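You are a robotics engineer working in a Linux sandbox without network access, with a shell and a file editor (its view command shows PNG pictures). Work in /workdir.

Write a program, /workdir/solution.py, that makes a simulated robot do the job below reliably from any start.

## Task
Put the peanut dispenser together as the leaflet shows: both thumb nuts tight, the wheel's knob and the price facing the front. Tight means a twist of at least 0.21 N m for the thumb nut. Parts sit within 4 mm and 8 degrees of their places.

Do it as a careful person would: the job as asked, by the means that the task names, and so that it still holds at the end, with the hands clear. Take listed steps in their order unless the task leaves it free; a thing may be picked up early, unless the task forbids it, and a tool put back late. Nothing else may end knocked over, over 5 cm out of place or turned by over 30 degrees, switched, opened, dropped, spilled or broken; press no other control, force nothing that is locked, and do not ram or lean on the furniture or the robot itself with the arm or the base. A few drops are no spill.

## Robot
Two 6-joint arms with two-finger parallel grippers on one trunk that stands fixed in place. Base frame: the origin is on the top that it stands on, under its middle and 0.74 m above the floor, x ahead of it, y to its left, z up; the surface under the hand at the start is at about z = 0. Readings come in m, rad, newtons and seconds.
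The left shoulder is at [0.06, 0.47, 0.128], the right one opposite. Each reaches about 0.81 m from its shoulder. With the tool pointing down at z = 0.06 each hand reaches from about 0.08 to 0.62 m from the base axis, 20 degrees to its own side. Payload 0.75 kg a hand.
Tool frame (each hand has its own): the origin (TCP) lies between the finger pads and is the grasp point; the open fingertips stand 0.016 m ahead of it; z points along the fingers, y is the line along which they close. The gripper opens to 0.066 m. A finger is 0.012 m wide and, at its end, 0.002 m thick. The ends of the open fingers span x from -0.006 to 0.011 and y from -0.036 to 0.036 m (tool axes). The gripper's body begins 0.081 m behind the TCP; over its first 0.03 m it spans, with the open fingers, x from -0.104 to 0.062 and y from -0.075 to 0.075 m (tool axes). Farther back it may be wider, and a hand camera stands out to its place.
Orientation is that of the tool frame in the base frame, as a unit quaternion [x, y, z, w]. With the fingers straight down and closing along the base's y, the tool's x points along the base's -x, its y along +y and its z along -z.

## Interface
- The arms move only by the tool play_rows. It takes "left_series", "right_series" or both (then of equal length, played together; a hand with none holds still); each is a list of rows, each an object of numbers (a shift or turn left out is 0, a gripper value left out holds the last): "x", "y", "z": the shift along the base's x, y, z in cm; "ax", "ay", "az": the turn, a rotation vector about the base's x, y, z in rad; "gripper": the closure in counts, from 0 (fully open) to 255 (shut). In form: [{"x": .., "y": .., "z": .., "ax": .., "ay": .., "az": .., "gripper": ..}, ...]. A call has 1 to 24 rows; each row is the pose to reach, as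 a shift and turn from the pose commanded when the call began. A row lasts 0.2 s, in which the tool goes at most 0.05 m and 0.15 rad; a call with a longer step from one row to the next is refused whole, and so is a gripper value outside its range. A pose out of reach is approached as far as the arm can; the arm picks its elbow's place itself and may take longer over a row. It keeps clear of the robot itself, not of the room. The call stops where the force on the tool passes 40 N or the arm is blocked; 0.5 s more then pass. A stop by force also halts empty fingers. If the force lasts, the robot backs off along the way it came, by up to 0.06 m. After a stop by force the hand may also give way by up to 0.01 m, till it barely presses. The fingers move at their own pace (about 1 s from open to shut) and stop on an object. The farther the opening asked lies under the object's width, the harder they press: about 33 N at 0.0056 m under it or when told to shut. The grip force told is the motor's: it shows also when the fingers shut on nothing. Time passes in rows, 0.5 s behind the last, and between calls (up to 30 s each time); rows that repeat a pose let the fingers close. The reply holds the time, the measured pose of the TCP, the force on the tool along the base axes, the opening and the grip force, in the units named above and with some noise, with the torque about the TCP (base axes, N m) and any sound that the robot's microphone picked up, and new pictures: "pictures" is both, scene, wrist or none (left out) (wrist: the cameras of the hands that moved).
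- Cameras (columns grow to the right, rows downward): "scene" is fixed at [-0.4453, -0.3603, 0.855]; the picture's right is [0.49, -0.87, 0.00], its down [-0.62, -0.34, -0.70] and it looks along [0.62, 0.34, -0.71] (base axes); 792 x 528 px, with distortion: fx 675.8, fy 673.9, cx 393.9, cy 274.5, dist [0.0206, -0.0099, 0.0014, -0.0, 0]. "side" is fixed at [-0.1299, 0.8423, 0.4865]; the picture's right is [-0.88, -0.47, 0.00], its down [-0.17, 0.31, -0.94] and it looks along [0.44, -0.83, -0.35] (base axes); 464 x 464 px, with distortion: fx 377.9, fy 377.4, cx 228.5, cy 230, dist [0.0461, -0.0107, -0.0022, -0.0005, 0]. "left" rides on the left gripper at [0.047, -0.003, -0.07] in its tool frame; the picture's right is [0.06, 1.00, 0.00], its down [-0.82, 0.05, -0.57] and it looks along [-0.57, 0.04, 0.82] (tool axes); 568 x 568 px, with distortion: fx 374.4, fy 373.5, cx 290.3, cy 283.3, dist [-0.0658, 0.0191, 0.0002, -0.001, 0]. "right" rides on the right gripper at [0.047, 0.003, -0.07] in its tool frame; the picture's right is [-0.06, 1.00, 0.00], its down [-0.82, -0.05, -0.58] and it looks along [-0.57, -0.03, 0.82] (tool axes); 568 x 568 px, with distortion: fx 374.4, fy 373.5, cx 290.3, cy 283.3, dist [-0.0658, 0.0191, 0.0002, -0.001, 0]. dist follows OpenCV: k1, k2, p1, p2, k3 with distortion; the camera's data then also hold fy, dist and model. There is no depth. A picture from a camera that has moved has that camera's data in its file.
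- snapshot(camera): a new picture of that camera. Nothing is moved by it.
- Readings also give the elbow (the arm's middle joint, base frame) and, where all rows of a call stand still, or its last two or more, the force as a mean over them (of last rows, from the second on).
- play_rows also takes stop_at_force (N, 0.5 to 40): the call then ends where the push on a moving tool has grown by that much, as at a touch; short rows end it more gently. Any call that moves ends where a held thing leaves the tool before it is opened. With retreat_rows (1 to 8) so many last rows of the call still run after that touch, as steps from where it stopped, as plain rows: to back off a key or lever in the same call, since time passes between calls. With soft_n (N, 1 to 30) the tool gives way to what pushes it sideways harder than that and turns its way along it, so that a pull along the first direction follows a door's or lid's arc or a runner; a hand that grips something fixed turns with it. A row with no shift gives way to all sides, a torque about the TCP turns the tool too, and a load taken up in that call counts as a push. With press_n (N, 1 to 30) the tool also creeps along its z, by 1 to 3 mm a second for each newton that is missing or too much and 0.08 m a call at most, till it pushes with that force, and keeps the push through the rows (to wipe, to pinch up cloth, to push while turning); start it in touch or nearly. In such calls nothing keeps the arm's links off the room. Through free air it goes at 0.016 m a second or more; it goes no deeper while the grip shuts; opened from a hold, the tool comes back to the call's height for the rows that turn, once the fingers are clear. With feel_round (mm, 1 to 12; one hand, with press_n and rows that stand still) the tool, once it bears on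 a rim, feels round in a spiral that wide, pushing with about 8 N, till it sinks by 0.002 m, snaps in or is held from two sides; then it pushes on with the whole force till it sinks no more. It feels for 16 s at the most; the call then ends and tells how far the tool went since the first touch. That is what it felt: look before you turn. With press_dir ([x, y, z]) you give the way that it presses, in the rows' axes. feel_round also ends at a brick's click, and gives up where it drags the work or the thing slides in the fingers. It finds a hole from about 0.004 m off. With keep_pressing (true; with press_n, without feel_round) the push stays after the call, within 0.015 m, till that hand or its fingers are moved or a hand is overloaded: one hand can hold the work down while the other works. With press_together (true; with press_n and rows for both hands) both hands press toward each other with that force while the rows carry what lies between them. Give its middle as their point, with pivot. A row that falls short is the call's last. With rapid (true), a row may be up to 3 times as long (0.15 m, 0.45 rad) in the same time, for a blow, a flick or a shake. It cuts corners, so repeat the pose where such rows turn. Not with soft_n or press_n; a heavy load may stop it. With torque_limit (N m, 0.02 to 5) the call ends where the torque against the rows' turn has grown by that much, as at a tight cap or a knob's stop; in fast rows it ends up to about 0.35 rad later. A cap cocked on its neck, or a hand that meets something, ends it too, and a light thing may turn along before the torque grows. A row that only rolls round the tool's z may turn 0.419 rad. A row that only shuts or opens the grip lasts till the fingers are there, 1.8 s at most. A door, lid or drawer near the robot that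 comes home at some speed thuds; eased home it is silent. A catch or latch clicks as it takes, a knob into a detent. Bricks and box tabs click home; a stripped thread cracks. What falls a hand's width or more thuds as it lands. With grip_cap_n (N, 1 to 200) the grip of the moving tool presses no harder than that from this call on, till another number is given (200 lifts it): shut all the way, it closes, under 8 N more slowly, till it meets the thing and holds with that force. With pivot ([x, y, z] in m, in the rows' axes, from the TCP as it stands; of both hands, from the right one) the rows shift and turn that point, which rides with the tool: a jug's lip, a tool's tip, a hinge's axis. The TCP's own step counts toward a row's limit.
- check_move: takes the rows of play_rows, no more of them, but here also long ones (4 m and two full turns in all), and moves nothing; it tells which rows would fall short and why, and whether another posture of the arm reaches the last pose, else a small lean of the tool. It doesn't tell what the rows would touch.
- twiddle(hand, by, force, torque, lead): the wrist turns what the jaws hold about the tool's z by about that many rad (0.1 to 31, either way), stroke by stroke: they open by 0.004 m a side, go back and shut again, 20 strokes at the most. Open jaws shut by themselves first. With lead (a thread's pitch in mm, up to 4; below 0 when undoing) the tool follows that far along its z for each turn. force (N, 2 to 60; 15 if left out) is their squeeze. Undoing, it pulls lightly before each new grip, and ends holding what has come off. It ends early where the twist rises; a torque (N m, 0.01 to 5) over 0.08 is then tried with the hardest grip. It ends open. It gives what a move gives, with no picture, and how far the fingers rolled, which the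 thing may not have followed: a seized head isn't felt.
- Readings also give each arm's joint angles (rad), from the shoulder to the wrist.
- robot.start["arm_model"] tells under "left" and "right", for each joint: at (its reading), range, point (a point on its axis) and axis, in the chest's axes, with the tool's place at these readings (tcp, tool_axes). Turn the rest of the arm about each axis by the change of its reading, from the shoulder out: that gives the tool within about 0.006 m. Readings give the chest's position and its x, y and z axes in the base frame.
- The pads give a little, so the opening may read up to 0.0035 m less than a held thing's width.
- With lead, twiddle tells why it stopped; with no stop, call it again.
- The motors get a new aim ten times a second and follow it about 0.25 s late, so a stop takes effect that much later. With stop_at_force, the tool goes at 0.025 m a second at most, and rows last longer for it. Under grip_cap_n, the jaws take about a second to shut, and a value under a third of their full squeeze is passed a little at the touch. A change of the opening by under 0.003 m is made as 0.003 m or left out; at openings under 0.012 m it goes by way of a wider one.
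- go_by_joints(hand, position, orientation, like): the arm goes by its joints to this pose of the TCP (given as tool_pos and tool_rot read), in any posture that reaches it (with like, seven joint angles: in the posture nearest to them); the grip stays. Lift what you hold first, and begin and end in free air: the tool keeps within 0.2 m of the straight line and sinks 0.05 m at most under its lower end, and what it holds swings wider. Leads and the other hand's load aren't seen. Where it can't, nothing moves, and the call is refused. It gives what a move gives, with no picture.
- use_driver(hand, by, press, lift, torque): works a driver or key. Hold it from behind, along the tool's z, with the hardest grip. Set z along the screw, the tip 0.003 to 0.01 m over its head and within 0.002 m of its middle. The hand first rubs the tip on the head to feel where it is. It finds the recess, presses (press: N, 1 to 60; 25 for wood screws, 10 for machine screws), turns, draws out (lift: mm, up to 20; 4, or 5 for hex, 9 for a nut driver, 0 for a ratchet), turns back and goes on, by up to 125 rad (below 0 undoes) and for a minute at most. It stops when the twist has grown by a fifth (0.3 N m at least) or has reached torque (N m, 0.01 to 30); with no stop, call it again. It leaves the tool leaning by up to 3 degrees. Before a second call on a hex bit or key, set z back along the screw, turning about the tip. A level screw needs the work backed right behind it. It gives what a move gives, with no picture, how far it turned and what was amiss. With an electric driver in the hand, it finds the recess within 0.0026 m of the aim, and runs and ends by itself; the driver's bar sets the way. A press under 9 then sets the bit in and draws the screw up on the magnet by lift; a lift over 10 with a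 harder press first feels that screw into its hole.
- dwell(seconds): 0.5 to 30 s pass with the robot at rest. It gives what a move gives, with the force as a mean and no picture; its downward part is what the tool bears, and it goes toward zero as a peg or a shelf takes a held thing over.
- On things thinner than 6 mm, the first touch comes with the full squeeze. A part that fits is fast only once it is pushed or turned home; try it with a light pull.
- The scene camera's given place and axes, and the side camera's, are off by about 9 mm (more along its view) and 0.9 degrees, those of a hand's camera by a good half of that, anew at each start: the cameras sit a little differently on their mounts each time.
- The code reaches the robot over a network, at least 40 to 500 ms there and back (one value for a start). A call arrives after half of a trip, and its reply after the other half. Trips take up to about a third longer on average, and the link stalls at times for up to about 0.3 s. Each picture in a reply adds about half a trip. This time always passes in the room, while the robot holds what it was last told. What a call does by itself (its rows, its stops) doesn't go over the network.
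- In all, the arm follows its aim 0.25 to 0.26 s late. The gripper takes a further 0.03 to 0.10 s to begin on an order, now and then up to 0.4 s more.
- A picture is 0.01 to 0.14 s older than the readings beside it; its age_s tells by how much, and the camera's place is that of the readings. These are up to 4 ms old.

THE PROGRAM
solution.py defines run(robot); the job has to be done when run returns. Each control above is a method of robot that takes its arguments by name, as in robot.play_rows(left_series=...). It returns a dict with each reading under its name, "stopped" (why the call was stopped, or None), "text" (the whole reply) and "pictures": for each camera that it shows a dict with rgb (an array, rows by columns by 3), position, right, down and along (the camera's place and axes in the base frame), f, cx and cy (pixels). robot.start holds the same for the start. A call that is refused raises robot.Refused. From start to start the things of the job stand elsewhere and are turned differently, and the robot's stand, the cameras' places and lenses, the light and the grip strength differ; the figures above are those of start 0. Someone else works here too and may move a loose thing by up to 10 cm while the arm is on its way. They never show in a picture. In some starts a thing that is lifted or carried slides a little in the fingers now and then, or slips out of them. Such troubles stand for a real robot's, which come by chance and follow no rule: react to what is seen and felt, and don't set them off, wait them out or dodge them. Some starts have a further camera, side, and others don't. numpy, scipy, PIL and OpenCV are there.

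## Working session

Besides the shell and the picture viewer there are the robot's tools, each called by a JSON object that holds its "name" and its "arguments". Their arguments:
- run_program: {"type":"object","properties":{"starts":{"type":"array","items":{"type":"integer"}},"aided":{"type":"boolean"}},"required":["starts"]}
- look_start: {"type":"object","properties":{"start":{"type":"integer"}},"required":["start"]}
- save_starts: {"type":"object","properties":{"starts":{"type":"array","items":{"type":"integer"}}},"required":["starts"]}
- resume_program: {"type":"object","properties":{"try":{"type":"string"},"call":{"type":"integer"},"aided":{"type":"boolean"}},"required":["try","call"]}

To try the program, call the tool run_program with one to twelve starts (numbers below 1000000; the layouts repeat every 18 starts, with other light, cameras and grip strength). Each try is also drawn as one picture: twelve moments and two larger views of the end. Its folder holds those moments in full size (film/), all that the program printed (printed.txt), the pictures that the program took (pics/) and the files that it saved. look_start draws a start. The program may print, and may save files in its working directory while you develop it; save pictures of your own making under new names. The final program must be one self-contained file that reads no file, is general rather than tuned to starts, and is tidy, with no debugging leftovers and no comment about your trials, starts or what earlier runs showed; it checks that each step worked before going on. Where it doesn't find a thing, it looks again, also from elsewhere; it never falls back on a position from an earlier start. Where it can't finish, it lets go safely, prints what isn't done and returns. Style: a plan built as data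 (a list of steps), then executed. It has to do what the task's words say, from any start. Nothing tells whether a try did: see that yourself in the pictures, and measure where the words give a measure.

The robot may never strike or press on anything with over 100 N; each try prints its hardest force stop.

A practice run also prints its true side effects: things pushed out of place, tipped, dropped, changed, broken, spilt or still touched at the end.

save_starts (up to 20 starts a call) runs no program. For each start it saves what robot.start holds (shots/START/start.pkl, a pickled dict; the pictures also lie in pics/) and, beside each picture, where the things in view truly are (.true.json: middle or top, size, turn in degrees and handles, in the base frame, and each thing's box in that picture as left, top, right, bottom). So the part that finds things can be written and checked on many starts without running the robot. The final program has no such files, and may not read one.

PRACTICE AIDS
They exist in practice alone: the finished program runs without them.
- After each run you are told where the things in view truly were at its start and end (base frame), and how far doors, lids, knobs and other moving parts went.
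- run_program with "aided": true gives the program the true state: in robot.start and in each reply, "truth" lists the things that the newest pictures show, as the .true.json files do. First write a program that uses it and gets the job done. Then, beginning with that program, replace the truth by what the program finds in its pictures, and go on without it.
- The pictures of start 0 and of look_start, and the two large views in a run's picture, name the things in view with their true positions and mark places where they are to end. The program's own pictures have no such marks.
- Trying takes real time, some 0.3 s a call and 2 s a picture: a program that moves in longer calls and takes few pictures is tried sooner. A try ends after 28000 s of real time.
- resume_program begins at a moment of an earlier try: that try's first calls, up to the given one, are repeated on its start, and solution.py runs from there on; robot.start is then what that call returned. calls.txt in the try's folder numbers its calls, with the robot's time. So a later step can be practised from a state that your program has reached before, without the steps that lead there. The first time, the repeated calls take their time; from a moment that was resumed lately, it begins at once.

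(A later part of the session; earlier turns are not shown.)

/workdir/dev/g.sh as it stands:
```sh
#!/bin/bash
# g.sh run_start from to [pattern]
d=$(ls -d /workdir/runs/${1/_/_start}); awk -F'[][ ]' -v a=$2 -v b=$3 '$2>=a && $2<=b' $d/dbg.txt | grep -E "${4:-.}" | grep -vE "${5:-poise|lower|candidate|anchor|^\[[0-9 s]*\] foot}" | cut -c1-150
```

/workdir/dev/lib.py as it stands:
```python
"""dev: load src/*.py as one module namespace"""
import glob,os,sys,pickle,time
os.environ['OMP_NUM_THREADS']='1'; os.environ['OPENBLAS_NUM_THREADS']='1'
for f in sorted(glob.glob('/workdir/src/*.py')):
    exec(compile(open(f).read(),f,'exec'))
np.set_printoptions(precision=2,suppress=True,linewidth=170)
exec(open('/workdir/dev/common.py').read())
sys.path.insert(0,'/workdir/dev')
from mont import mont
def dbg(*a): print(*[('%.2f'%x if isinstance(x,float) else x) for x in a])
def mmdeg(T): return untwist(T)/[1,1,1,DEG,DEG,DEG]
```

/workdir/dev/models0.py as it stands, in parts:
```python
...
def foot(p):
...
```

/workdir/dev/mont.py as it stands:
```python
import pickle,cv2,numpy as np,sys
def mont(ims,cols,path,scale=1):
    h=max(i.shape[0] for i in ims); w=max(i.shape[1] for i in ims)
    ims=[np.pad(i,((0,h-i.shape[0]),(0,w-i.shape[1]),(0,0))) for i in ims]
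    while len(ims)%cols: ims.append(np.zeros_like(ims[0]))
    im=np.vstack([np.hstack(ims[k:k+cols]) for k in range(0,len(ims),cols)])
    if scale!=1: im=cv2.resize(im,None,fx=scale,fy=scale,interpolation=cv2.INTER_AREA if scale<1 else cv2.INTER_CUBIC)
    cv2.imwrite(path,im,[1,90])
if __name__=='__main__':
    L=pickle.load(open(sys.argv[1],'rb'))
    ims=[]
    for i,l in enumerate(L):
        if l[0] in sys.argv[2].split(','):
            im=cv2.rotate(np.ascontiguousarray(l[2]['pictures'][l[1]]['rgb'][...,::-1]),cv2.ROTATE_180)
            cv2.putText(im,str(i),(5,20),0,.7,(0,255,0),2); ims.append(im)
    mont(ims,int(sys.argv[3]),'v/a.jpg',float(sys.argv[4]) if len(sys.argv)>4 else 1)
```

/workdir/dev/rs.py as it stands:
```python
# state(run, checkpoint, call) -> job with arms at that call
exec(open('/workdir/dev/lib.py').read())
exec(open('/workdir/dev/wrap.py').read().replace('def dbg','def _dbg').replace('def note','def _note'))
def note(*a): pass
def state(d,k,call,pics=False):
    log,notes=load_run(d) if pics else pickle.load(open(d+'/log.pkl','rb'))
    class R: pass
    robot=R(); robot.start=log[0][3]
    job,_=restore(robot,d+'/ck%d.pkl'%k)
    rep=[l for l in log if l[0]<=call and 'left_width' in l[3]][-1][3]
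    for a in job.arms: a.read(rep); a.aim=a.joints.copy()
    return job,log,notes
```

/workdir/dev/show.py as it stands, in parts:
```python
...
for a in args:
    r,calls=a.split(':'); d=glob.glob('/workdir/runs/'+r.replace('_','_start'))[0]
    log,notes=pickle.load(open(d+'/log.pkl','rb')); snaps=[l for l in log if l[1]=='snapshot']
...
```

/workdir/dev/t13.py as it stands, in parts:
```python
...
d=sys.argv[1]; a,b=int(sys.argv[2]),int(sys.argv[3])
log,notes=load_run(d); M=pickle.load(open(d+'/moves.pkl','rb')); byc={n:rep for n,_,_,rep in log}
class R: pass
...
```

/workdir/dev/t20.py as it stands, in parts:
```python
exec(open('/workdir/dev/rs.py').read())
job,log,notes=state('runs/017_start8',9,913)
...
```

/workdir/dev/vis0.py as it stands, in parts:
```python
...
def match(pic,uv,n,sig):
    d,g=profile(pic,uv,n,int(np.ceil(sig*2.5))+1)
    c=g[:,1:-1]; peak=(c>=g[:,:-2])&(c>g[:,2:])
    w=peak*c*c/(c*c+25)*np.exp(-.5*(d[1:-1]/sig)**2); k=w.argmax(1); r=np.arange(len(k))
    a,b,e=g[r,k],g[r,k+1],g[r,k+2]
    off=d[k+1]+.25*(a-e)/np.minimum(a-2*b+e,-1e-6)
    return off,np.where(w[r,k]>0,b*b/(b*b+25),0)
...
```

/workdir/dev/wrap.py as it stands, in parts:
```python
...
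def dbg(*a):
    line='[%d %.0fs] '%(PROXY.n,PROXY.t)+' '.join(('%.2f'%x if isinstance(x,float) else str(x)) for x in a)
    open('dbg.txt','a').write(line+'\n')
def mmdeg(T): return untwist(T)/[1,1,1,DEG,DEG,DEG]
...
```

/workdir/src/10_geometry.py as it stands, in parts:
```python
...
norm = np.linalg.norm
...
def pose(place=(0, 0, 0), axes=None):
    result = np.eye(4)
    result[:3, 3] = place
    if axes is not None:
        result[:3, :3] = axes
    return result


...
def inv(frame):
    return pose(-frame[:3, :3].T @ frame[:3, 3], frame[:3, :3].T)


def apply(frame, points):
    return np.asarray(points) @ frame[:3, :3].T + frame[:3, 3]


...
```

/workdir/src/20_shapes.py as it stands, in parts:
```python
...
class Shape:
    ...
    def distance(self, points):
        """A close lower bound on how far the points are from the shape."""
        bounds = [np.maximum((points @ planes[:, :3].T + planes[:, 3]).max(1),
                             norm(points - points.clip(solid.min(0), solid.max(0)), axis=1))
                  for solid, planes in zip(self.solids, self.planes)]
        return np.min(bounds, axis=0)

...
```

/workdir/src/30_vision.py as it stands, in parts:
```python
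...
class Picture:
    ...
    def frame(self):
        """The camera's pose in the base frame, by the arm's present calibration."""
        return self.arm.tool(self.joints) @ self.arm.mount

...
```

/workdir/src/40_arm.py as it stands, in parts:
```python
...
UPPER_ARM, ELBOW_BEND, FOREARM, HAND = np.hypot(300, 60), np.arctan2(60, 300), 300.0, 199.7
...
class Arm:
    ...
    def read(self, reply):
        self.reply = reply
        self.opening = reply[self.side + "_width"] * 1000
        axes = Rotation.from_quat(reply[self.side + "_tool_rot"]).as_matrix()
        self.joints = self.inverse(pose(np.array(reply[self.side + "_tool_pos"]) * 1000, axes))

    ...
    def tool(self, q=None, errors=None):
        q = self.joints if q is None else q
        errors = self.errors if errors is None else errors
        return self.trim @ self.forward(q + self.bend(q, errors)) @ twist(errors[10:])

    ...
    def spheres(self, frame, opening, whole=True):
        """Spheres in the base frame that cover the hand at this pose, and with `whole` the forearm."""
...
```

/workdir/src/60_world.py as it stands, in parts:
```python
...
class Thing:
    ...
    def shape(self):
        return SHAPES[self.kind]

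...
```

View /workdir/v/a.jpg

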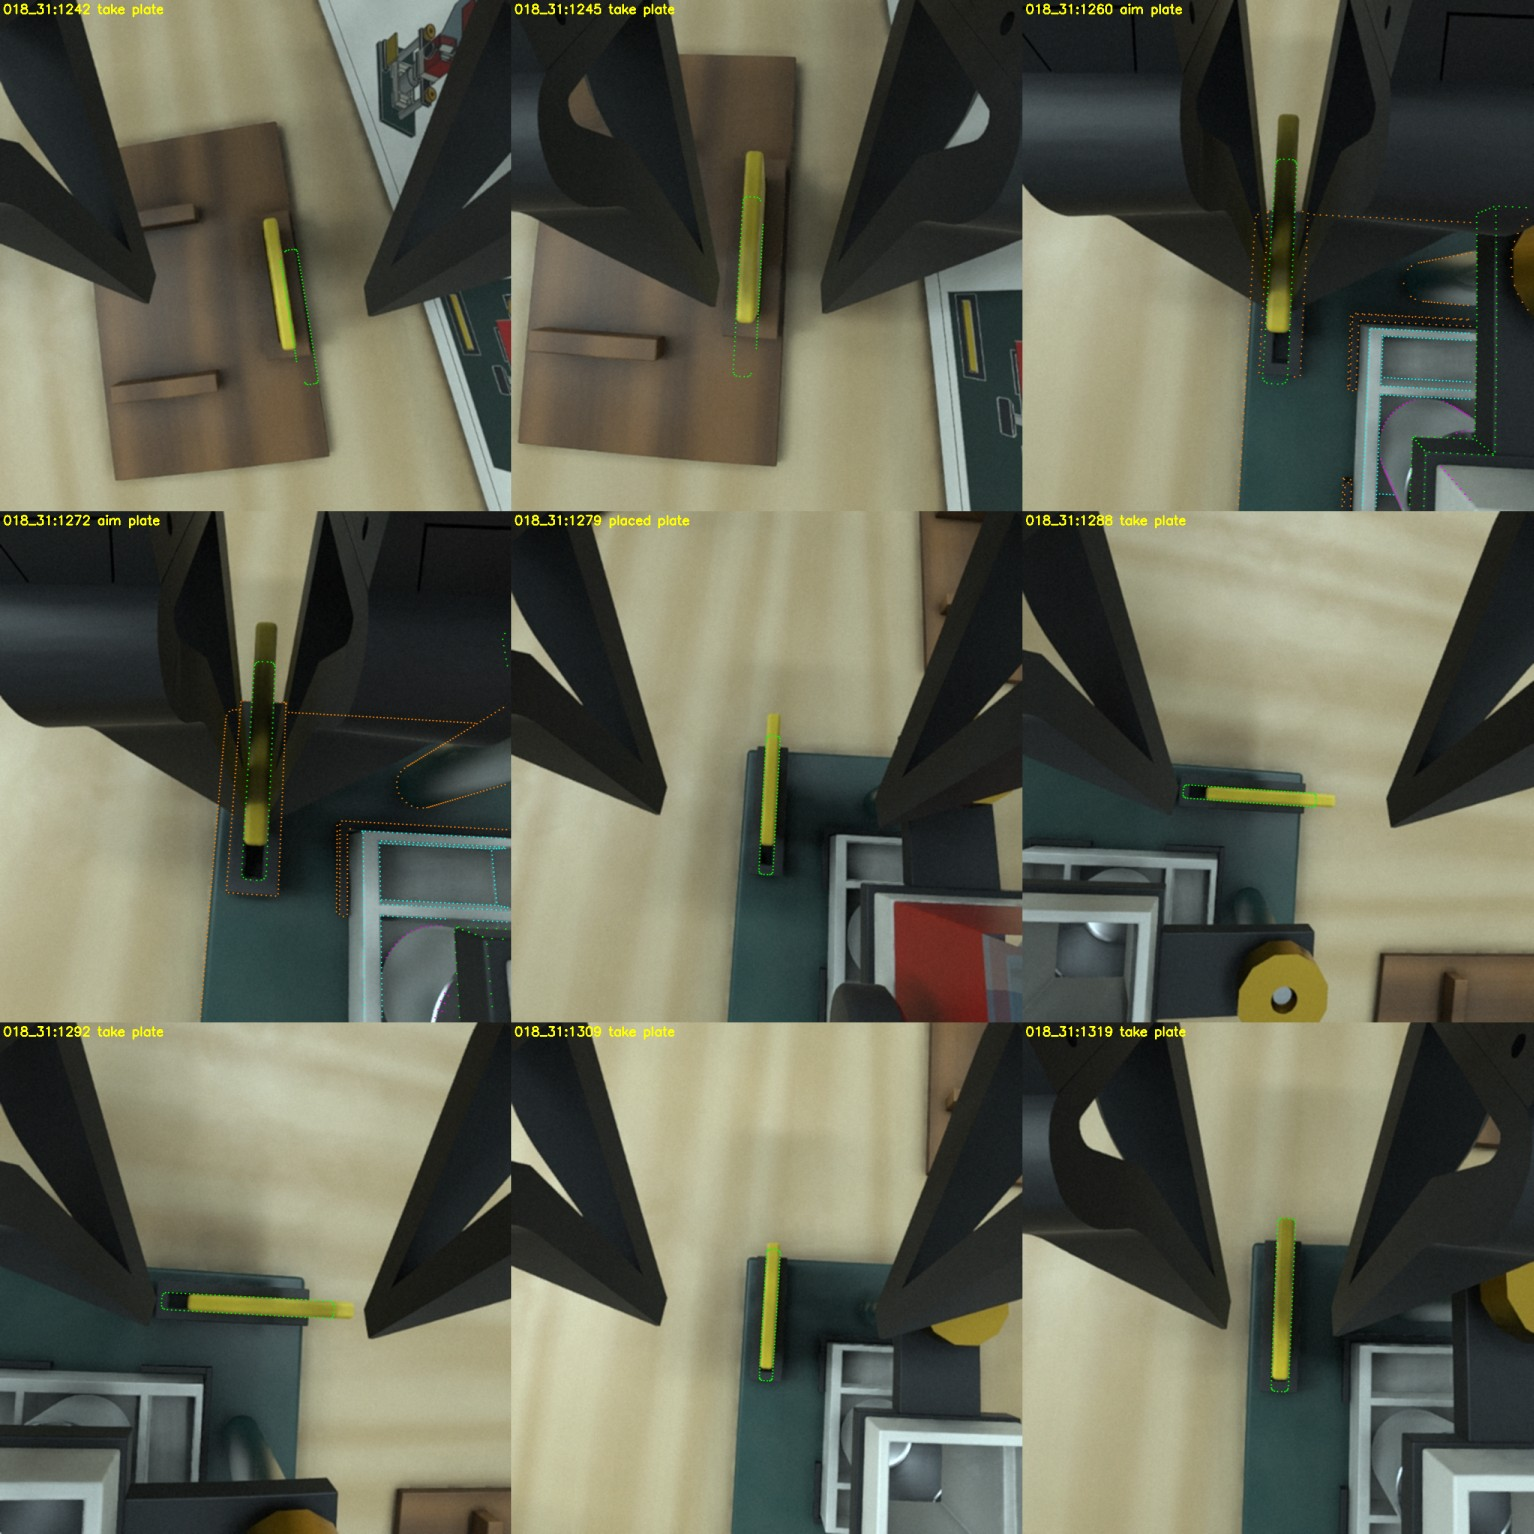

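```bash
cd /workdir; cat > dev/mroom.py <<'E'
# mroom.py run ck from to : model room along the measured moves, with the nearest thing
exec(open('/workdir/dev/rs.py').read())
d=glob.glob('/workdir/runs/'+sys.argv[1].replace('_','_start'))[0]; k,a,b=map(int,sys.argv[2:5])
job,log,notes=state(d,k,a); moves=pickle.load(open(d+'/moves.pkl','rb')); arms={x.side:x for x in job.arms}
skip=sys.argv[5].split(',') if len(sys.argv)>5 else []
for n,side,before,aim,batch,after,load,force in moves:
    if a<=n<=b:
        arm=arms[side]; arm.trim=pose(); rep=[l for l in log if l[0]==n][0][3]; op=rep[side+'_width']*1000
        best=(99,)
        for i,q in enumerate([before]+list(batch)+[after]):
            sp=arm.spheres(arm.tool(q),op)
            for t in job.bench.things:
                if t.kind in skip: continue
                g=t.shape.distance(apply(inv(t.frame),sp[:,:3]))-sp[:,3]
                if g.min()<best[0]: best=(round(g.min(),1),t.kind,'sphere',int(g.argmin()),'row',i)
        print(n,side,len(batch),arm.tool(after)[:3,3].round(0),((aim-after)*1000).round(0),load,np.round(force,0),*best)
E
python dev/mroom.py 018_31 10 1270 1288 plate
```

```text
1270 left 3 [273. 134.  58.] [-2.  6.  8.  3. -6.  5.] plate [-4.  5. 13.] 13.5 foot sphere 12 row 3
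1271 left 3 [273. 133.  58.] [ 4.  7.  4.  8. -2. -4.] plate [-1. -1. 13.] 12.3 foot sphere 12 row 3
1273 left 2 [273. 133.  58.] [  3.  11.   1.  17.   4. -15.] plate [ 2. -2.  3.] 15.3 nut sphere 11 row 1
1274 left 4 [273. 133.  58.] [-1. -8. -9.  2.  7. -7.] plate [ 2. -2.  1.] 9.2 nut sphere 11 row 4
1275 left 3 [273. 135.  65.] [ -5.   3.   4.  -5. -26.   8.] None [ 1. -2. -6.] 9.2 nut sphere 11 row 0
1276 left 4 [273. 133.  83.] [  7.   7.  16. -24. -48.  27.] None [ 1. -1. -6.] 3.8 hopper sphere 31 row 3
1277 left 5 [273. 132. 121.] [   0.   32.   60.  -35. -122.   51.] None [ 1. -2. -6.] -4.8 hopper sphere 11 row 3
1278 left 4 [273. 131. 123.] [  2. -26.  -9.  -2.   2.   1.] None [ 2. -2. -5.] -13.2 hopper sphere 11 row 4
1280 left 2 [273. 130. 124.] [  2. -25. -12.   1.  11.  -2.] None [ 4. -4.  1.] -10.8 hopper sphere 11 row 2
1281 left 4 [273. 131. 123.] [ -0. -15.  -8.  -2.   9.   2.] None [ 4. -4.  1.] -10.8 hopper sphere 11 row 4
1282 left 3 [272. 132. 136.] [ -3.   7.  10.  -0. -26.   2.] None [-0. -1. -6.] -13.7 hopper sphere 11 row 1
1283 left 3 [274. 130. 154.] [  3. -13.  32. -15. -54.  26.] None [ 1. -1. -5.] -15.6 hopper sphere 11 row 3
1284 left 4 [274. 131. 173.] [-12.  -5.  30.  -1. -59.   1.] None [-0. -2. -4.] -14.3 hopper sphere 11 row 0
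1285 left 24 [262. 142. 137.] [  197.  -128.    20.  -408.  -124. -2036.] None [-2.  6. -1.] -16.0 hopper sphere 11 row 1
1286 left 24 [265. 133. 128.] [  198.  -126.    21.  -409.  -127. -2036.] None [-1.  5. -0.] -11.1 lid sphere 41 row 0
1287 left 3 [265. 132. 128.] [ -1.  -0. -11.   5.   1.   4.] None [-2.  4.  1.] 14.1 wheel sphere 19 row 3
```

```bash
cd /workdir; python - <<'E'
import glob,re,numpy as np,collections
D=collections.defaultdict(lambda:collections.defaultdict(list))
for d in sorted(glob.glob('runs/018_*')):
    s=d.split('start')[1]
    for l in open(d+'/dbg.txt'):
        m=re.match(r'\[\d+ \d+s\] +(take \w+|placed \w+|stroke nut|track|host|in hand|foot view \w+) ([\d.]+)( \d+ )?',l)
        if m:
            if m[1] in('track','host') and int(m[3])<100: continue
            D[m[1].replace(' left','').replace(' right','')][s].append(float(m[2]))
S=[d.split('start')[1] for d in sorted(glob.glob('runs/018_*'))]
print(' '*15,'    '.join('%5s'%s for s in S))
for k in sorted(D): print('%-15s'%k,' '.join('%3d/%3d '%(100*min(D[k][s]),100*np.median(D[k][s])) if D[k][s] else '        ' for s in S))
E
```

```text
                   22       23       24       25       27       28       29       31       32       33       34       36
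foot view        65/ 72   64/ 70   70/ 77   69/ 76   66/ 74   69/ 76   72/ 77   46/ 71   68/ 74   56/ 73   72/ 76   60/ 70 
host             40/ 70   36/ 60   41/ 81   60/ 77   43/ 66   51/ 80   45/ 76   56/ 74   23/ 69   37/ 60   45/ 78   68/ 75 
in hand          51/ 71   47/ 60    7/ 63   53/ 71   48/ 60   54/ 66   53/ 73   50/ 72   54/ 70   49/ 65   57/ 68   51/ 62 
placed bridge    70/ 70   70/ 70   71/ 71   69/ 72   76/ 76   73/ 73   73/ 73   72/ 72   66/ 69   65/ 67   65/ 68   73/ 73 
placed cup       80/ 80   70/ 70   73/ 73   80/ 80   62/ 62   77/ 77   82/ 82   77/ 77   74/ 74   71/ 71   77/ 77   67/ 67 
placed dish      84/ 84   78/ 78   88/ 88   84/ 84   82/ 82   89/ 89   86/ 86   84/ 84   86/ 86   81/ 81   86/ 86   78/ 78 
placed hopper    78/ 78                     78/ 78            83/ 83   82/ 82   75/ 75   76/ 76   74/ 74   82/ 82          
placed housing   77/ 77   66/ 66            71/ 71            75/ 75   80/ 80   75/ 75   75/ 75   63/ 63   80/ 80          
placed lid       87/ 87                     85/ 85            89/ 89   89/ 89   87/ 87   90/ 90   87/ 87                   
placed nut       78/ 83   76/ 81   77/ 82   76/ 81   76/ 82   78/ 82   80/ 84   81/ 83   76/ 82   76/ 82   80/ 84   71/ 78 
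placed plate     83/ 83                     98/ 98            87/ 87   92/ 92   73/ 85   97/ 97   97/ 97                   
placed spout     60/ 60   53/ 53   65/ 65   65/ 65   56/ 56   71/ 71   67/ 67   59/ 59   61/ 61   57/ 57   68/ 68          
placed wheel     66/ 66   60/ 60            69/ 69            70/ 70   73/ 73   66/ 66   67/ 67   65/ 65   72/ 72          
stroke nut       62/ 69   61/ 68   60/ 64   64/ 67   59/ 66   63/ 66   61/ 68   69/ 74   63/ 66   59/ 67   64/ 69   56/ 63 
take bridge      76/ 76   75/ 76   74/ 74   68/ 70   78/ 80   68/ 72   73/ 75   66/ 73   61/ 71   65/ 70   68/ 72   75/ 76 
take cup         65/ 70   41/ 49   74/ 75   69/ 71   57/ 60   70/ 72   73/ 77   66/ 66   63/ 66   68/ 68   67/ 68   55/ 58 
take dish        78/ 83   77/ 82   15/ 85   80/ 82   74/ 82   80/ 85   78/ 85   75/ 79   79/ 83   77/ 82   81/ 83   73/ 75 
take hopper      72/ 74   69/ 70            72/ 74            74/ 76   79/ 79   73/ 77   70/ 77   68/ 70   75/ 77          
take housing     69/ 72   64/ 67    1/ 18   62/ 63   64/ 75   73/ 74   75/ 79   60/ 71   73/ 76   65/ 67   70/ 73          
take lid         81/ 82                     81/ 82            84/ 86   85/ 85   83/ 86   80/ 81   81/ 82                   
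take nut         65/ 71   65/ 70   64/ 70   66/ 72    2/ 71   60/ 73   64/ 73   66/ 73   65/ 71   61/ 73   66/ 72    7/ 66 
take plate       88/ 93                     85/ 88            88/ 89   92/ 93   53/ 74   89/ 89   95/ 96                   
take spout       64/ 64   50/ 51   59/ 60   56/ 59   54/ 55   61/ 64   66/ 68   57/ 62   60/ 61    1/ 54   61/ 63   42/ 47 
take wheel       61/ 63   69/ 69            69/ 69            70/ 71   68/ 70   71/ 72   61/ 63   63/ 65   69/ 70          
track            53/ 67   54/ 68   13/ 77   55/ 70   35/ 70   60/ 72   54/ 74   50/ 71   46/ 73   50/ 66   40/ 72   53/ 64 
```

```bash
cd /workdir; dev/g.sh 018_23 815 840; python dev/mroom.py 018_23 8 826 840 hopper; sed -n '832,838p' runs/018_start23/calls.txt | cut -c1-200; python - <<'E'
import pickle
log,notes=pickle.load(open('runs/018_start23/log.pkl','rb'))
print(log[834][3]['text'][:900])
E
```

```text
[815 1521s] take hopper 0.71 [ 5.1  -2.57  0.27 -0.28 -0.07  0.32]
[822 1530s] take hopper 0.69 [ 0.01 -0.37  0.11 -0.12  0.03  0.07]
[831 1543s] gripped 55.20 32.20 [-0.42 -0.    0.09]
[834 1551s] TROUBLE the right arm stopped: stopped in row 19 (right hand): the held thing left the tool; the commanded pose is now the measured one
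826 right 3 [ 348. -404.  103.] [ -1.  -4. -33.  -0.  46. -35.] None [2. 2. 4.] 99
827 right 3 [ 348. -404.  103.] [-1. -4. -2. -0. -2.  3.] None [-1. -0.  2.] 99
828 right 3 [ 348. -404.  103.] [-1. -3. -2. -0. -1.  3.] None [0. 1. 3.] 99
829 right 3 [ 348. -404.  101.] [-1. -7. -3. -1. -1.  3.] None [1. 1. 4.] 99
830 right 3 [ 348. -404.   99.] [-1. -8. -2. -0. -1.  2.] None [-3. -1.  3.] 99
831 right 4 [ 347. -404.   99.] [-1. -5. -3. -2. -1.  4.] None [-1. -1.  5.] 99
832 right 3 [ 347. -405.  108.] [ -1.  11.  11.  -2. -34.   4.] hopper [ 0.  0. -7.] 99
833 right 5 [ 347. -404.  144.] [ -1.  33.  48.  -5. -90.  76.] hopper [ 1. -0. -6.] 99
834 right 24 [ 361. -279.  163.] [  -87.   -19.   196.  -356.   159. -1083.] hopper [3. 3. 2.] 99
835 right 2 [ 360. -278.  163.] [ 1.  1.  2. -4. -3.  2.] None [ 4.  3. -2.] 99
836 right 4 [ 360. -278.  165.] [ 0. -9. -6.  0. -1.  2.] None [ 0. -1. -2.] 99
837 right 3 [ 361. -278.  182.] [  2.   9.  31.  -1. -44.   1.] None [ 1.  0. -5.] 99
838 right 3 [ 361. -278.  197.] [  1. -13.  42.   0. -55.  13.] None [-3. -2. -3.] 99
839 right 4 [ 362. -278.  215.] [  1.  -2.  59.  -1. -66.   4.] None [-1. -0. -4.] 99
840 right 6 [ 388. -289.  296.] [ 159. -197.  516. -168. -445.  251.] None [-9. -5. -7.] 99
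832 1544.2 s play_rows
833 1545.9 s play_rows
834 1551.2 s play_rows
835 1552.3 s play_rows
836 1554.6 s play_rows
837 1556.0 s play_rows
838 1557.3 s play_rows
time_s: 1551.2
left_tool_pos: [0.2718, 0.4702, 0.313]
left_tool_rot: [-0.001, 0.999, 0.003, 0.04]
left_contact_force: [-0.8, 0.2, 0.4]
left_ft_torque: [-0.04, 0.0, -0.01]
left_width: 0.0659
left_grip_force: 0.0
left_joint angles: [0.005, -0.494, 0.0, 1.754, -0.005, 1.801, 0.003]
left_elbow: [-0.0299, 0.47, 0.42]
right_tool_pos: [0.3563, -0.2773, 0.1611]
right_tool_rot: [-0.188, 0.979, -0.08, -0.019]
right_contact_force: [2.6, 2.6, 2.2]
right_ft_torque: [-0.11, 0.2, -0.02]
right_width: 0.0
right_grip_force: 26.2
right_joint angles: [0.648, 0.072, 0.0, 1.717, -0.127, 1.461, 0.288]
right_elbow: [0.1251, -0.421, 0.423]
right joints allow a turn about the tool's z of: [2.618, -3.316]
chest position: [-0.0, -0.0, 0.128]
chest axes: [[1.0, 0.0, 0.0], [0.0, 1.0, 0.0], [0.0, 0.0, 1.0]]
stopped in row 19 (right hand): the held thing left the tool; the commanded pose is now the measured one
```

```bash
cd /workdir; python - <<'E'
# slides in the hand: list jumps of the in-hand pose
import glob,re,numpy as np
for d in sorted(glob.glob('runs/018_*')):
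    out=[]; name=None; first=True
    for l in open(d+'/dbg.txt'):
        if 'FETCH' in l: name=l.split('FETCH')[1].split()[0:2]; name=name[0] if name[0] not in('left','right') else 'nut'
        if 'gripped' in l: first=True
        m=re.match(r'\[(\d+) \d+s\] +in hand ([\d.]+) (\d+) \[(.*)\]',l)
        if m:
            v=np.array(m[4].split(),float)
            if np.linalg.norm(v[:3])>2.6 or np.linalg.norm(v[3:])>3: out.append('%s%s@%s(%.0f,%.0f,%.0f°)'%(name,'*' if first else '',m[1],v[0],v[2],v[4]))
            first=False
    print(d[-2:],' '.join(out))
E
```

```text
22 dish*@117(-1,3,1°) dish@209(-1,4,-0°) hopper*@895(-1,5,1°)
23 dish*@71(0,7,0°)
24 
25 
27 dish*@65(0,3,-0°) housing*@780(2,4,7°)
28 wheel@784(-1,1,18°) plate*@993(-2,2,1°)
29 wheel*@834(-2,-1,-0°)
31 dish*@66(-0,3,1°) housing*@810(0,13,1°) plate*@1260(-3,-2,10°) plate@1272(-3,-1,-0°) plate*@1334(-2,2,-0°)
32 
33 wheel*@951(-1,-0,-0°)
34 
36 
```

```bash
cd /workdir; for a in "25 190 208" "31 215 233" "33 228 247" "34 203 221"; do set -- $a; echo "== $1"; dev/g.sh 018_$1 $2 $3 'ATTEMPT|lower|   at|placed|in hand' 'zzz'; done
```

```text
== 25
[192 367s]       lower 4.05 [0.41 0.65] [0.  6.1 0.  0.  0.  0. ] [-7.0, 8.1, -0.2]
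[193 368s]       lower 1.42 [0.43 0.72] [0.   6.09 0.   0.   0.   0.  ] [-3.4, 4.2, 1.8]
[194 370s]       lower 0.94 [-0.03  1.25] [0.   2.46 0.   0.   0.   0.  ] [-2.2, 2.4, 1.9]
[195 371s]       lower -1.20 [0.73 0.82] [0.   1.63 0.   0.   0.   0.  ] [-6.6, 7.8, -0.9]
[195 371s] ATTEMPT bridge [0. 0.] [ 0.82 -0.73 13.8 ] -1.20 q2 1.46
[196 373s]       lower 10.24 [-0.19  0.95] [ -2.83   0.    19.95   0.   -29.35   0.  ] [1.0, -1.0, 3.2]
[197 374s]       lower 8.61 [-0.42  1.02] [0.   4.05 3.07 0.   0.   0.  ] [-4.5, 5.9, 3.2]
[198 376s]       lower 8.50 [-0.33  1.31] [0.   3.59 3.76 0.   0.   0.  ] [1.7, 0.9, 5.9]
[199 377s]       lower 8.40 [-0.36  1.41] [0.82 6.03 4.58 0.   0.   0.  ] [-0.4, 2.1, 7.1]
[200 378s]       lower 8.42 [-0.37  1.43] [0.86 8.76 4.99 0.   0.   0.  ] [-2.9, 2.9, 7.3]
[201 378s]    in hand 0.68 379 [ 0.01  0.   -0.03  0.   -0.19  0.02]
[201 378s]    at [ 1.42  0.37  7.93 -0.02 -0.01  0.48]
[208 389s] placed bridge 0.75 2.69 7.15 [2.63 0.56 6.82 0.49 0.14 0.43]
== 31
[215 393s]    in hand 0.75 511 [ 0.01  0.02 -0.06  0.02  0.1   0.02]
[215 393s]    at [-1.11 -1.09 19.09 -0.34  0.22 -0.11]
[218 398s]       lower 2.48 [ 0.28 -0.18] [0.   7.24 0.   0.   0.   0.  ] [-5.3, 7.5, -2.5]
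[219 399s]       lower 0.78 [-0.02  0.22] [0.   5.12 0.   0.   0.   0.  ] [-2.7, 4.8, 1.6]
[220 401s]       lower 0.68 [-0.11  0.22] [0.   1.61 0.   0.   0.   0.  ] [-2.1, 3.7, 0.3]
[221 402s]       lower -1.88 [0.35 0.21] [0.  4.4 0.  0.  0.  0. ] [-5.8, 8.8, -2.2]
[221 402s] ATTEMPT bridge [0. 0.] [ 0.2  -0.35 13.12] -1.88 q2 1.45
[222 404s]       lower 7.46 [-0.88  0.67] [  0.     0.    24.18   0.   -32.21  -0.  ] [3.0, -2.5, 9.0]
[223 405s]       lower 7.38 [-0.82  0.73] [-0.   5.2  3.1  0.   0.  -0. ] [-4.5, 7.3, 5.1]
[224 407s]       lower 7.38 [-0.82  0.73] [-0.    8.16  3.17  0.    0.   -0.  ] [-4.0, 6.3, 10.3]
[225 408s]       lower 7.38 [-0.91  0.73] [-0.   11.16  3.17  0.    0.   -0.  ] [-2.5, 5.5, 13.3]
[226 408s]    in hand 0.75 511 [-0.05 -0.02  0.   -0.04  0.2  -0.04]
[226 408s]    at [ 0.25  0.71  7.05 -0.23 -0.06 -0.2 ]
[233 418s] placed bridge 0.72 0.77 7.14 [ 0.41  0.63  6.9  -0.31 -0.1  -0.2 ]
== 33
[228 394s]       lower -0.55 [ 0.57 -0.31] [ 0.   5.2 -0.   0.   0.   0. ] [0.2, -0.5, 3.1]
[229 394s]    in hand 0.72 398 [ 0.   -0.01  0.01 -0.02 -0.    0.04]
[229 394s]    at [-0.58 -0.98 22.8   0.4  -0.61 -0.19]
[234 401s]       lower 5.44 [ 0.67 -0.86] [0.   6.11 0.   0.   0.   0.  ] [-2.1, 3.5, 1.2]
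[235 402s]       lower 1.64 [0.19 0.05] [0.   6.12 0.   0.   0.   0.  ] [-3.5, 4.6, 0.8]
[236 403s]       lower -2.31 [0.82 0.07] [0.   2.86 0.   0.   0.   0.  ] [-6.8, 8.0, -1.2]
[236 403s] ATTEMPT bridge [0. 0.] [ 0.08 -0.82 12.69] -2.31 q2 1.48
[237 404s]       lower 9.08 [-0.68 -0.2 ] [ 1.31  7.49 -1.97  0.    0.   -0.  ] [-5.8, 8.9, 0.7]
[238 406s]       lower 2.66 [ 0.05 -0.29] [ -6.22   0.    19.12   0.   -29.91   0.  ] [2.6, -1.2, 2.5]
[239 407s]       lower 0.22 [0.71 0.72] [  5.26   6.24   3.19 -28.48   0.    30.48] [0.4, -1.0, 6.0]
[240 407s]    in hand 0.68 397 [-0.07 -0.    0.02  0.02 -0.04 -0.01]
[240 407s]    at [ 2.   -0.59 -0.26 -0.46 -0.43 -0.05]
[247 416s] placed bridge 0.70 3.53 -1.83 [ 3.45 -0.71 -1.89 -0.09  0.02 -0.18]
== 34
[207 360s]       lower 0.66 [-0.39 -0.41] [0.   5.83 0.   0.   0.   0.  ] [0.3, 1.5, 2.5]
[208 361s]       lower -0.56 [-0.71 -0.02] [0.  1.1 0.  0.  0.  0. ] [0.5, 0.0, 3.2]
[208 361s] ATTEMPT bridge [0. 0.] [-0.03  0.71 14.44] -0.56 q2 1.42
[209 363s]       lower 11.38 [-0.52 -0.14] [-1.06  5.5   0.    0.    0.    0.  ] [1.0, -0.4, 3.9]
[210 364s]       lower 8.45 [-0.28  0.53] [ -4.72   0.    16.55   0.   -26.16   0.  ] [0.7, 1.3, 6.1]
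[211 365s]       lower 8.13 [-1.11  0.8 ] [  6.51   5.29   6.51 -34.62   0.    35.31] [-1.5, 4.4, 6.0]
[212 367s]       lower 8.08 [-1.17  0.82] [-0.95  6.15  4.06  0.    0.    0.  ] [-1.7, 5.0, 8.3]
[213 368s]       lower 8.17 [-1.2   0.81] [-1.03  9.04  4.21  0.    0.    0.  ] [0.0, 5.2, 9.9]
[214 368s]    in hand 0.73 509 [-0.06  0.02 -0.02 -0.03 -0.3   0.08]
[214 368s]    at [ 0.76  0.81  7.34 -0.26 -0.12 -0.04]
[221 377s] placed bridge 0.72 1.03 7.13 [ 0.81  0.61  6.94 -0.36 -0.01  0.06]
```

```bash
cd /workdir; dev/g.sh 018_24 700 745; cat > dev/t21.py <<'E'
exec(open('/workdir/dev/rs.py').read())
d='/workdir/runs/018_start24'
job,log,notes=state(d,6,728); moves=pickle.load(open(d+'/moves.pkl','rb')); arms={x.side:x for x in job.arms}
h=[t for t in job.loose if t.kind=='housing'][0]
print('foot',job.foot.frame[:3,3],[(t.kind,t.frame[:3,3].round(0).tolist()) for t in job.loose])
g=None
for n,side,before,aim,batch,after,load,force in moves:
    arm=arms[side]; arm.trim=pose()
    if load=='housing' and g is None and n>700: g=inv(arm.tool(before))@h.frame; print('grip',mmdeg(g))
    if g is not None and n<=738:
        out=[]
        for i,q in enumerate(list(batch[::3])+[batch[-1],after]):
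            sp=np.r_[arm.spheres(arm.tool(q),56),np.pad(apply(arm.tool(q)@g,h.shape.points),((0,0),(0,1)))]; best=(99,'')
            for t in job.bench.things:
                if t is h: continue
                gg=t.shape.distance(apply(inv(t.frame),sp[:,:3]))-sp[:,3]
                if gg.min()<best[0]: best=(round(gg.min()),t.kind,int(gg.argmin()))
            out.append('%s%s'%(arm.tool(q)[:3,3].round(0).astype(int).tolist(),best))
        print(n,side,((batch[-1]-after)*1000).round(0),np.round(force)); print('    ',*out[-7:])
E
python dev/t21.py
```

```text
[701 1385s] ATTEMPT spout [0. 0.] [ 1.12 -0.47  0.28] -0.22 q2 1.61
[705 1389s]    in hand 0.55 694 [ 0.   -0.01 -0.01  0.01 -0.    0.02]
[705 1389s]    track 0.77 540 [-0.12 -0.28  0.04 -0.01  0.03  0.02]
[705 1389s]    host 0.95 72 [ 0.04 -0.06 -0.05  0.    0.   -0.06]
[705 1389s] aim spout
[705 1389s]    at [-0.16  0.43  1.64  0.16 -0.28 -0.06]
[712 1400s]    track 0.86 474 [ 0.06  0.5  -0.05 -0.08  0.07 -0.03]
[712 1400s] placed spout 0.65 0.28 -0.51 [ 0.16  0.35 -0.8   0.19 -0.4  -0.2 ]
[712 1400s] CHECKPOINT 6 call 712 real 1645s cpu 59s
[712 1400s] FETCH housing housing right tilt 0 [0.27] None
[715 1408s] take housing 0.72 [ 0.69  1.05  0.96  0.11  0.29 -0.1 ]
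[718 1411s] take housing 0.66 [ 0.03 -0.25  0.19 -0.07 -0.07 -0.01]
[730 1429s] gripped 55.30 25.90 [ 2.39 -0.    0.2 ]
[736 1443s]    in hand 0.49 776 [ 0.22 -0.02 -0.7   0.18  0.36  0.37]
[736 1443s]    track 0.64 780 [ 0.01 -0.65 -0.13 -0.14 -0.08 -0.14]
[736 1443s]    host 0.41 127 [ 0.83  1.18 -0.01 -0.01  0.   -0.27]
[736 1443s] aim housing
[736 1443s]    at [20.14 36.61 29.69  1.75 -0.44 -4.1 ]
[743 1454s]    in hand 0.07 778 [-1.13  0.03 -0.32  0.17 -0.43 -0.46]
[743 1454s]    track 0.13 512 [-0.04  0.41  0.69  0.01  0.04  0.09]
[743 1454s] TROUBLE the dispenser is not where it was
foot [284.8 -79.3   0. ] [('plate', [374.0, 183.0, 9.0]), ('lid', [240.0, -443.0, 0.0]), ('housing', [472.0, -209.0, 0.0]), ('hopper', [377.0, -364.0, 0.0]), ('wheel', [223.0, -269.0, 0.0])]
grip [   4.36   -1.19   45.14 -127.12 -127.36    0.63]
731 right [ -3. -34. -22.   2.  11.  -2.] [ 1.  0. -6.]
     [479, -205, 66](35, 'case', 31) [478, -206, 78](34, 'case', 11) [472, -208, 55](29, 'case', 31)
732 right [  1. -32. -21.  -0.   6.   4.] [ 1.  1. -6.]
     [478, -205, 78](35, 'case', 11) [478, -203, 113](48, 'case', 11) [478, -203, 113](48, 'case', 11) [474, -206, 91](37, 'case', 11)
733 right [ -1. -32.  -6.  -0.   0.  -1.] [11.  7.  1.]
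     [477, -204, 132](54, 'case', 9) [475, -206, 150](56, 'case', 201) [474, -206, 133](53, 'case', 9)
734 right [  1. -31. -16.   0.   7.  -3.] [ 3.  5. -4.]
     [427, -160, 159](86, 'spout', 354) [412, -147, 162](65, 'spout', 354) [397, -136, 164](47, 'spout', 354) [381, -125, 167](31, 'spout', 354) [364, -115, 169](17, 'spout', 1394) [353, -108, 171](14, 'spout', 1395) [353, -109, 152](3, 'spout', 1397)
735 right [76. -7. -3. 29. 13.  7.] [12. -2.  6.]
     [348, -105, 172](14, 'spout', 1396) [331, -97, 175](17, 'spout', 1394) [313, -89, 178](20, 'spout', 1394) [296, -82, 180](23, 'spout', 1426) [290, -79, 181](24, 'spout', 1426) [290, -79, 181](24, 'spout', 1426) [325, -99, 177](19, 'spout', 1249)
737 right [104.   9.  19.  47.  -4.  25.] [19.  0. 20.]
     [300, -83, 182](24, 'spout', 1256) [286, -75, 172](14, 'spout', 940) [274, -70, 166](9, 'spout', 948) [323, -96, 176](18, 'spout', 1401)
738 right [-11.  -1.  -3.   1.   3.   2.] [0. 3. 6.]
     [286, -76, 165](8, 'spout', 940) [275, -74, 155](0, 'spout', 949) [264, -70, 150](0, 'spout', 589) [260, -68, 148](0, 'spout', 268)
```

```bash
cd /workdir; cat > dev/t22.py <<'E'
exec(open('/workdir/dev/lib.py').read())
for d in sorted(glob.glob('/workdir/runs/018_*')):
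    moves=pickle.load(open(d+'/moves.pkl','rb')); out=[]
    for s in('left','right'):
        R=[]
        for n,side,before,aim,batch,after,load,force in moves:
            if side==s and len(batch)>=5:
                q=batch[-1]; way=np.sign(q-batch[max(0,len(batch)-6)])*(abs(after-before)>0.03)
                pitch=q[1]+q[2]; el=3.4*np.sin(pitch); sh=6.2*np.sin(q[1]+ELBOW_BEND)+el
                R.append(np.r_[sh,el,way,(q-after)*1000])
        R=np.array(R); o=s[0]+' %3d'%len(R)
        for j,t in((1,0),(2,1)):
            m=R[:,2+j]!=0; A=np.c_[np.ones(m.sum()),R[m,t]-[6,2.5][t],R[m,2+j]]; c,*_=np.linalg.lstsq(A,R[m,8+j],rcond=None)
            o+=' | q%d c %5.1f k %5.1f f %4.1f sd %3.1f'%(j,*c,(R[m,8+j]-A@c).std())
        out.append(o)
    print(d[-2:],*out)
E
python dev/t22.py
```

```text
22 l  32 | q1 c -18.1 k  -2.7 f 10.8 sd 4.7 | q2 c  -5.9 k  -1.8 f  5.7 sd 5.0 r 136 | q1 c -15.4 k  -3.0 f 10.0 sd 4.3 | q2 c  -1.4 k  -8.8 f  7.1 sd 5.8
23 l 116 | q1 c -16.0 k  -2.5 f  9.7 sd 5.2 | q2 c  -7.3 k   0.4 f  6.4 sd 9.8 r 172 | q1 c -15.4 k  -2.9 f 10.4 sd 5.1 | q2 c  -1.6 k  -8.8 f  6.7 sd 8.7
24 l  61 | q1 c -15.9 k  -3.2 f  9.8 sd 6.5 | q2 c  -9.1 k  -1.2 f  6.2 sd 8.8 r 171 | q1 c -14.4 k  -2.3 f 11.3 sd 6.6 | q2 c -13.7 k   6.3 f  7.3 sd 9.2
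25 l  59 | q1 c -18.4 k  -2.4 f 13.1 sd 6.7 | q2 c -13.2 k  16.3 f 11.5 sd 16.0 r 100 | q1 c -15.0 k  -2.5 f 12.0 sd 5.1 | q2 c  -6.6 k  -2.4 f  8.0 sd 7.6
27 l  72 | q1 c -16.9 k  -3.1 f 14.0 sd 6.7 | q2 c -10.9 k   6.0 f  7.6 sd 13.0 r 132 | q1 c -17.1 k  -3.0 f 13.1 sd 3.9 | q2 c  -5.4 k  -2.6 f  6.2 sd 4.7
28 l  66 | q1 c -17.8 k  -2.2 f 13.2 sd 4.3 | q2 c -10.9 k  10.0 f 10.0 sd 11.3 r 100 | q1 c -17.5 k  -3.6 f 13.4 sd 3.5 | q2 c  -1.9 k  -7.0 f  7.8 sd 6.1
29 l  41 | q1 c -18.0 k  -2.6 f 12.0 sd 3.8 | q2 c  -6.6 k   1.2 f  6.8 sd 6.2 r 135 | q1 c -15.9 k  -2.8 f 11.8 sd 5.0 | q2 c  -6.7 k   0.6 f  6.5 sd 5.2
31 l 166 | q1 c -16.5 k  -2.2 f 12.1 sd 4.5 | q2 c  -4.8 k  -1.3 f  7.9 sd 10.3 r  48 | q1 c -16.3 k  -2.7 f 10.9 sd 6.3 | q2 c  -6.8 k  -1.5 f  7.0 sd 6.7
32 l  30 | q1 c -18.2 k  -3.2 f 10.2 sd 5.2 | q2 c  -6.0 k   0.3 f  6.1 sd 6.2 r 151 | q1 c -15.8 k  -3.1 f 11.3 sd 4.7 | q2 c  -4.9 k  -3.5 f  6.1 sd 5.3
33 l  66 | q1 c -17.3 k  -2.3 f 11.2 sd 5.6 | q2 c  -8.7 k   8.6 f 10.9 sd 12.5 r 111 | q1 c -15.2 k  -3.7 f 13.5 sd 5.5 | q2 c  -6.8 k  -2.9 f  8.5 sd 7.9
34 l  21 | q1 c -14.8 k  -3.1 f 12.7 sd 5.5 | q2 c -28.6 k  25.8 f  7.4 sd 6.7 r 129 | q1 c -16.1 k  -2.6 f 11.2 sd 4.2 | q2 c  -5.7 k  -1.4 f  7.0 sd 7.1
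36 l  20 | q1 c -16.9 k  -2.2 f 11.1 sd 5.5 | q2 c  -8.5 k  -0.7 f  8.4 sd 6.3 r 156 | q1 c -16.8 k  -2.9 f 13.0 sd 5.4 | q2 c   1.6 k  -7.5 f  5.7 sd 13.2
```

```bash
cd /workdir; ls runs/018_start33/film runs/018_start36/film; dev/g.sh 018_33 700 735 'FETCH|take|found'; dev/g.sh 018_36 390 425 'FETCH|take|found'; python - <<'E'
import cv2,glob,numpy as np
ims=[]
for r,ks in(('33',(1,6,7,8,9)),):
    fs=sorted(glob.glob(f'runs/018_start{r}/film/*.png'))
    for k in ks:
        im=cv2.imread(fs[k]); im=cv2.resize(im,None,fx=520/im.shape[1],fy=520/im.shape[1]); cv2.putText(im,fs[k][-13:],(5,20),0,.6,(0,0,255),2); ims.append(im)
ims.append(ims[0]*0)
cv2.imwrite('v/a.jpg',np.vstack([np.hstack(ims[:3]),np.hstack(ims[3:])]))
E
```

```text
runs/018_start33/film:
00_0s.png
01_55s.png
02_107s.png
03_196s.png
04_306s.png
05_477s.png
06_770s.png
07_950s.png
08_1169s.png
09_1439s.png
10_1776s.png
11_2081s.png

runs/018_start36/film:
00_0s.png
01_39s.png
02_98s.png
03_164s.png
04_238s.png
05_370s.png
06_506s.png
07_772s.png
08_909s.png
09_1063s.png
10_1316s.png
11_1481s.png
[706 1246s] FETCH spout spout right tilt 20 [0.9] None
[709 1251s] take spout 0.56 [-0.9  -0.28 -0.62 -0.7   0.02 -0.15]
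[719 1264s] take spout 0.01 [-0.24 -0.84 -0.04  0.01 -0.11  1.78]
[731 1288s] found spout 0.68 [  73.67 -155.64    7.22]
[731 1288s] FETCH spout spout right tilt 20 [0.86] None
[733 1292s] take spout 0.58 [-0.18 -0.26 -0.41 -0.48  0.08  0.05]
[404 784s] FETCH right nut nut right tilt 0 [0.29] None
[408 795s] take nut 0.07 [ 1.23  0.35  0.22  0.02 -0.11 -0.14]
[420 821s] found nut 0.75 [  43.32 -203.32   -3.8 ]
[420 821s] FETCH right nut nut right tilt 0 [0.29] None
[422 826s] take nut 0.70 [-1.83  2.49  1.81  0.22 -0.18  0.54]
```

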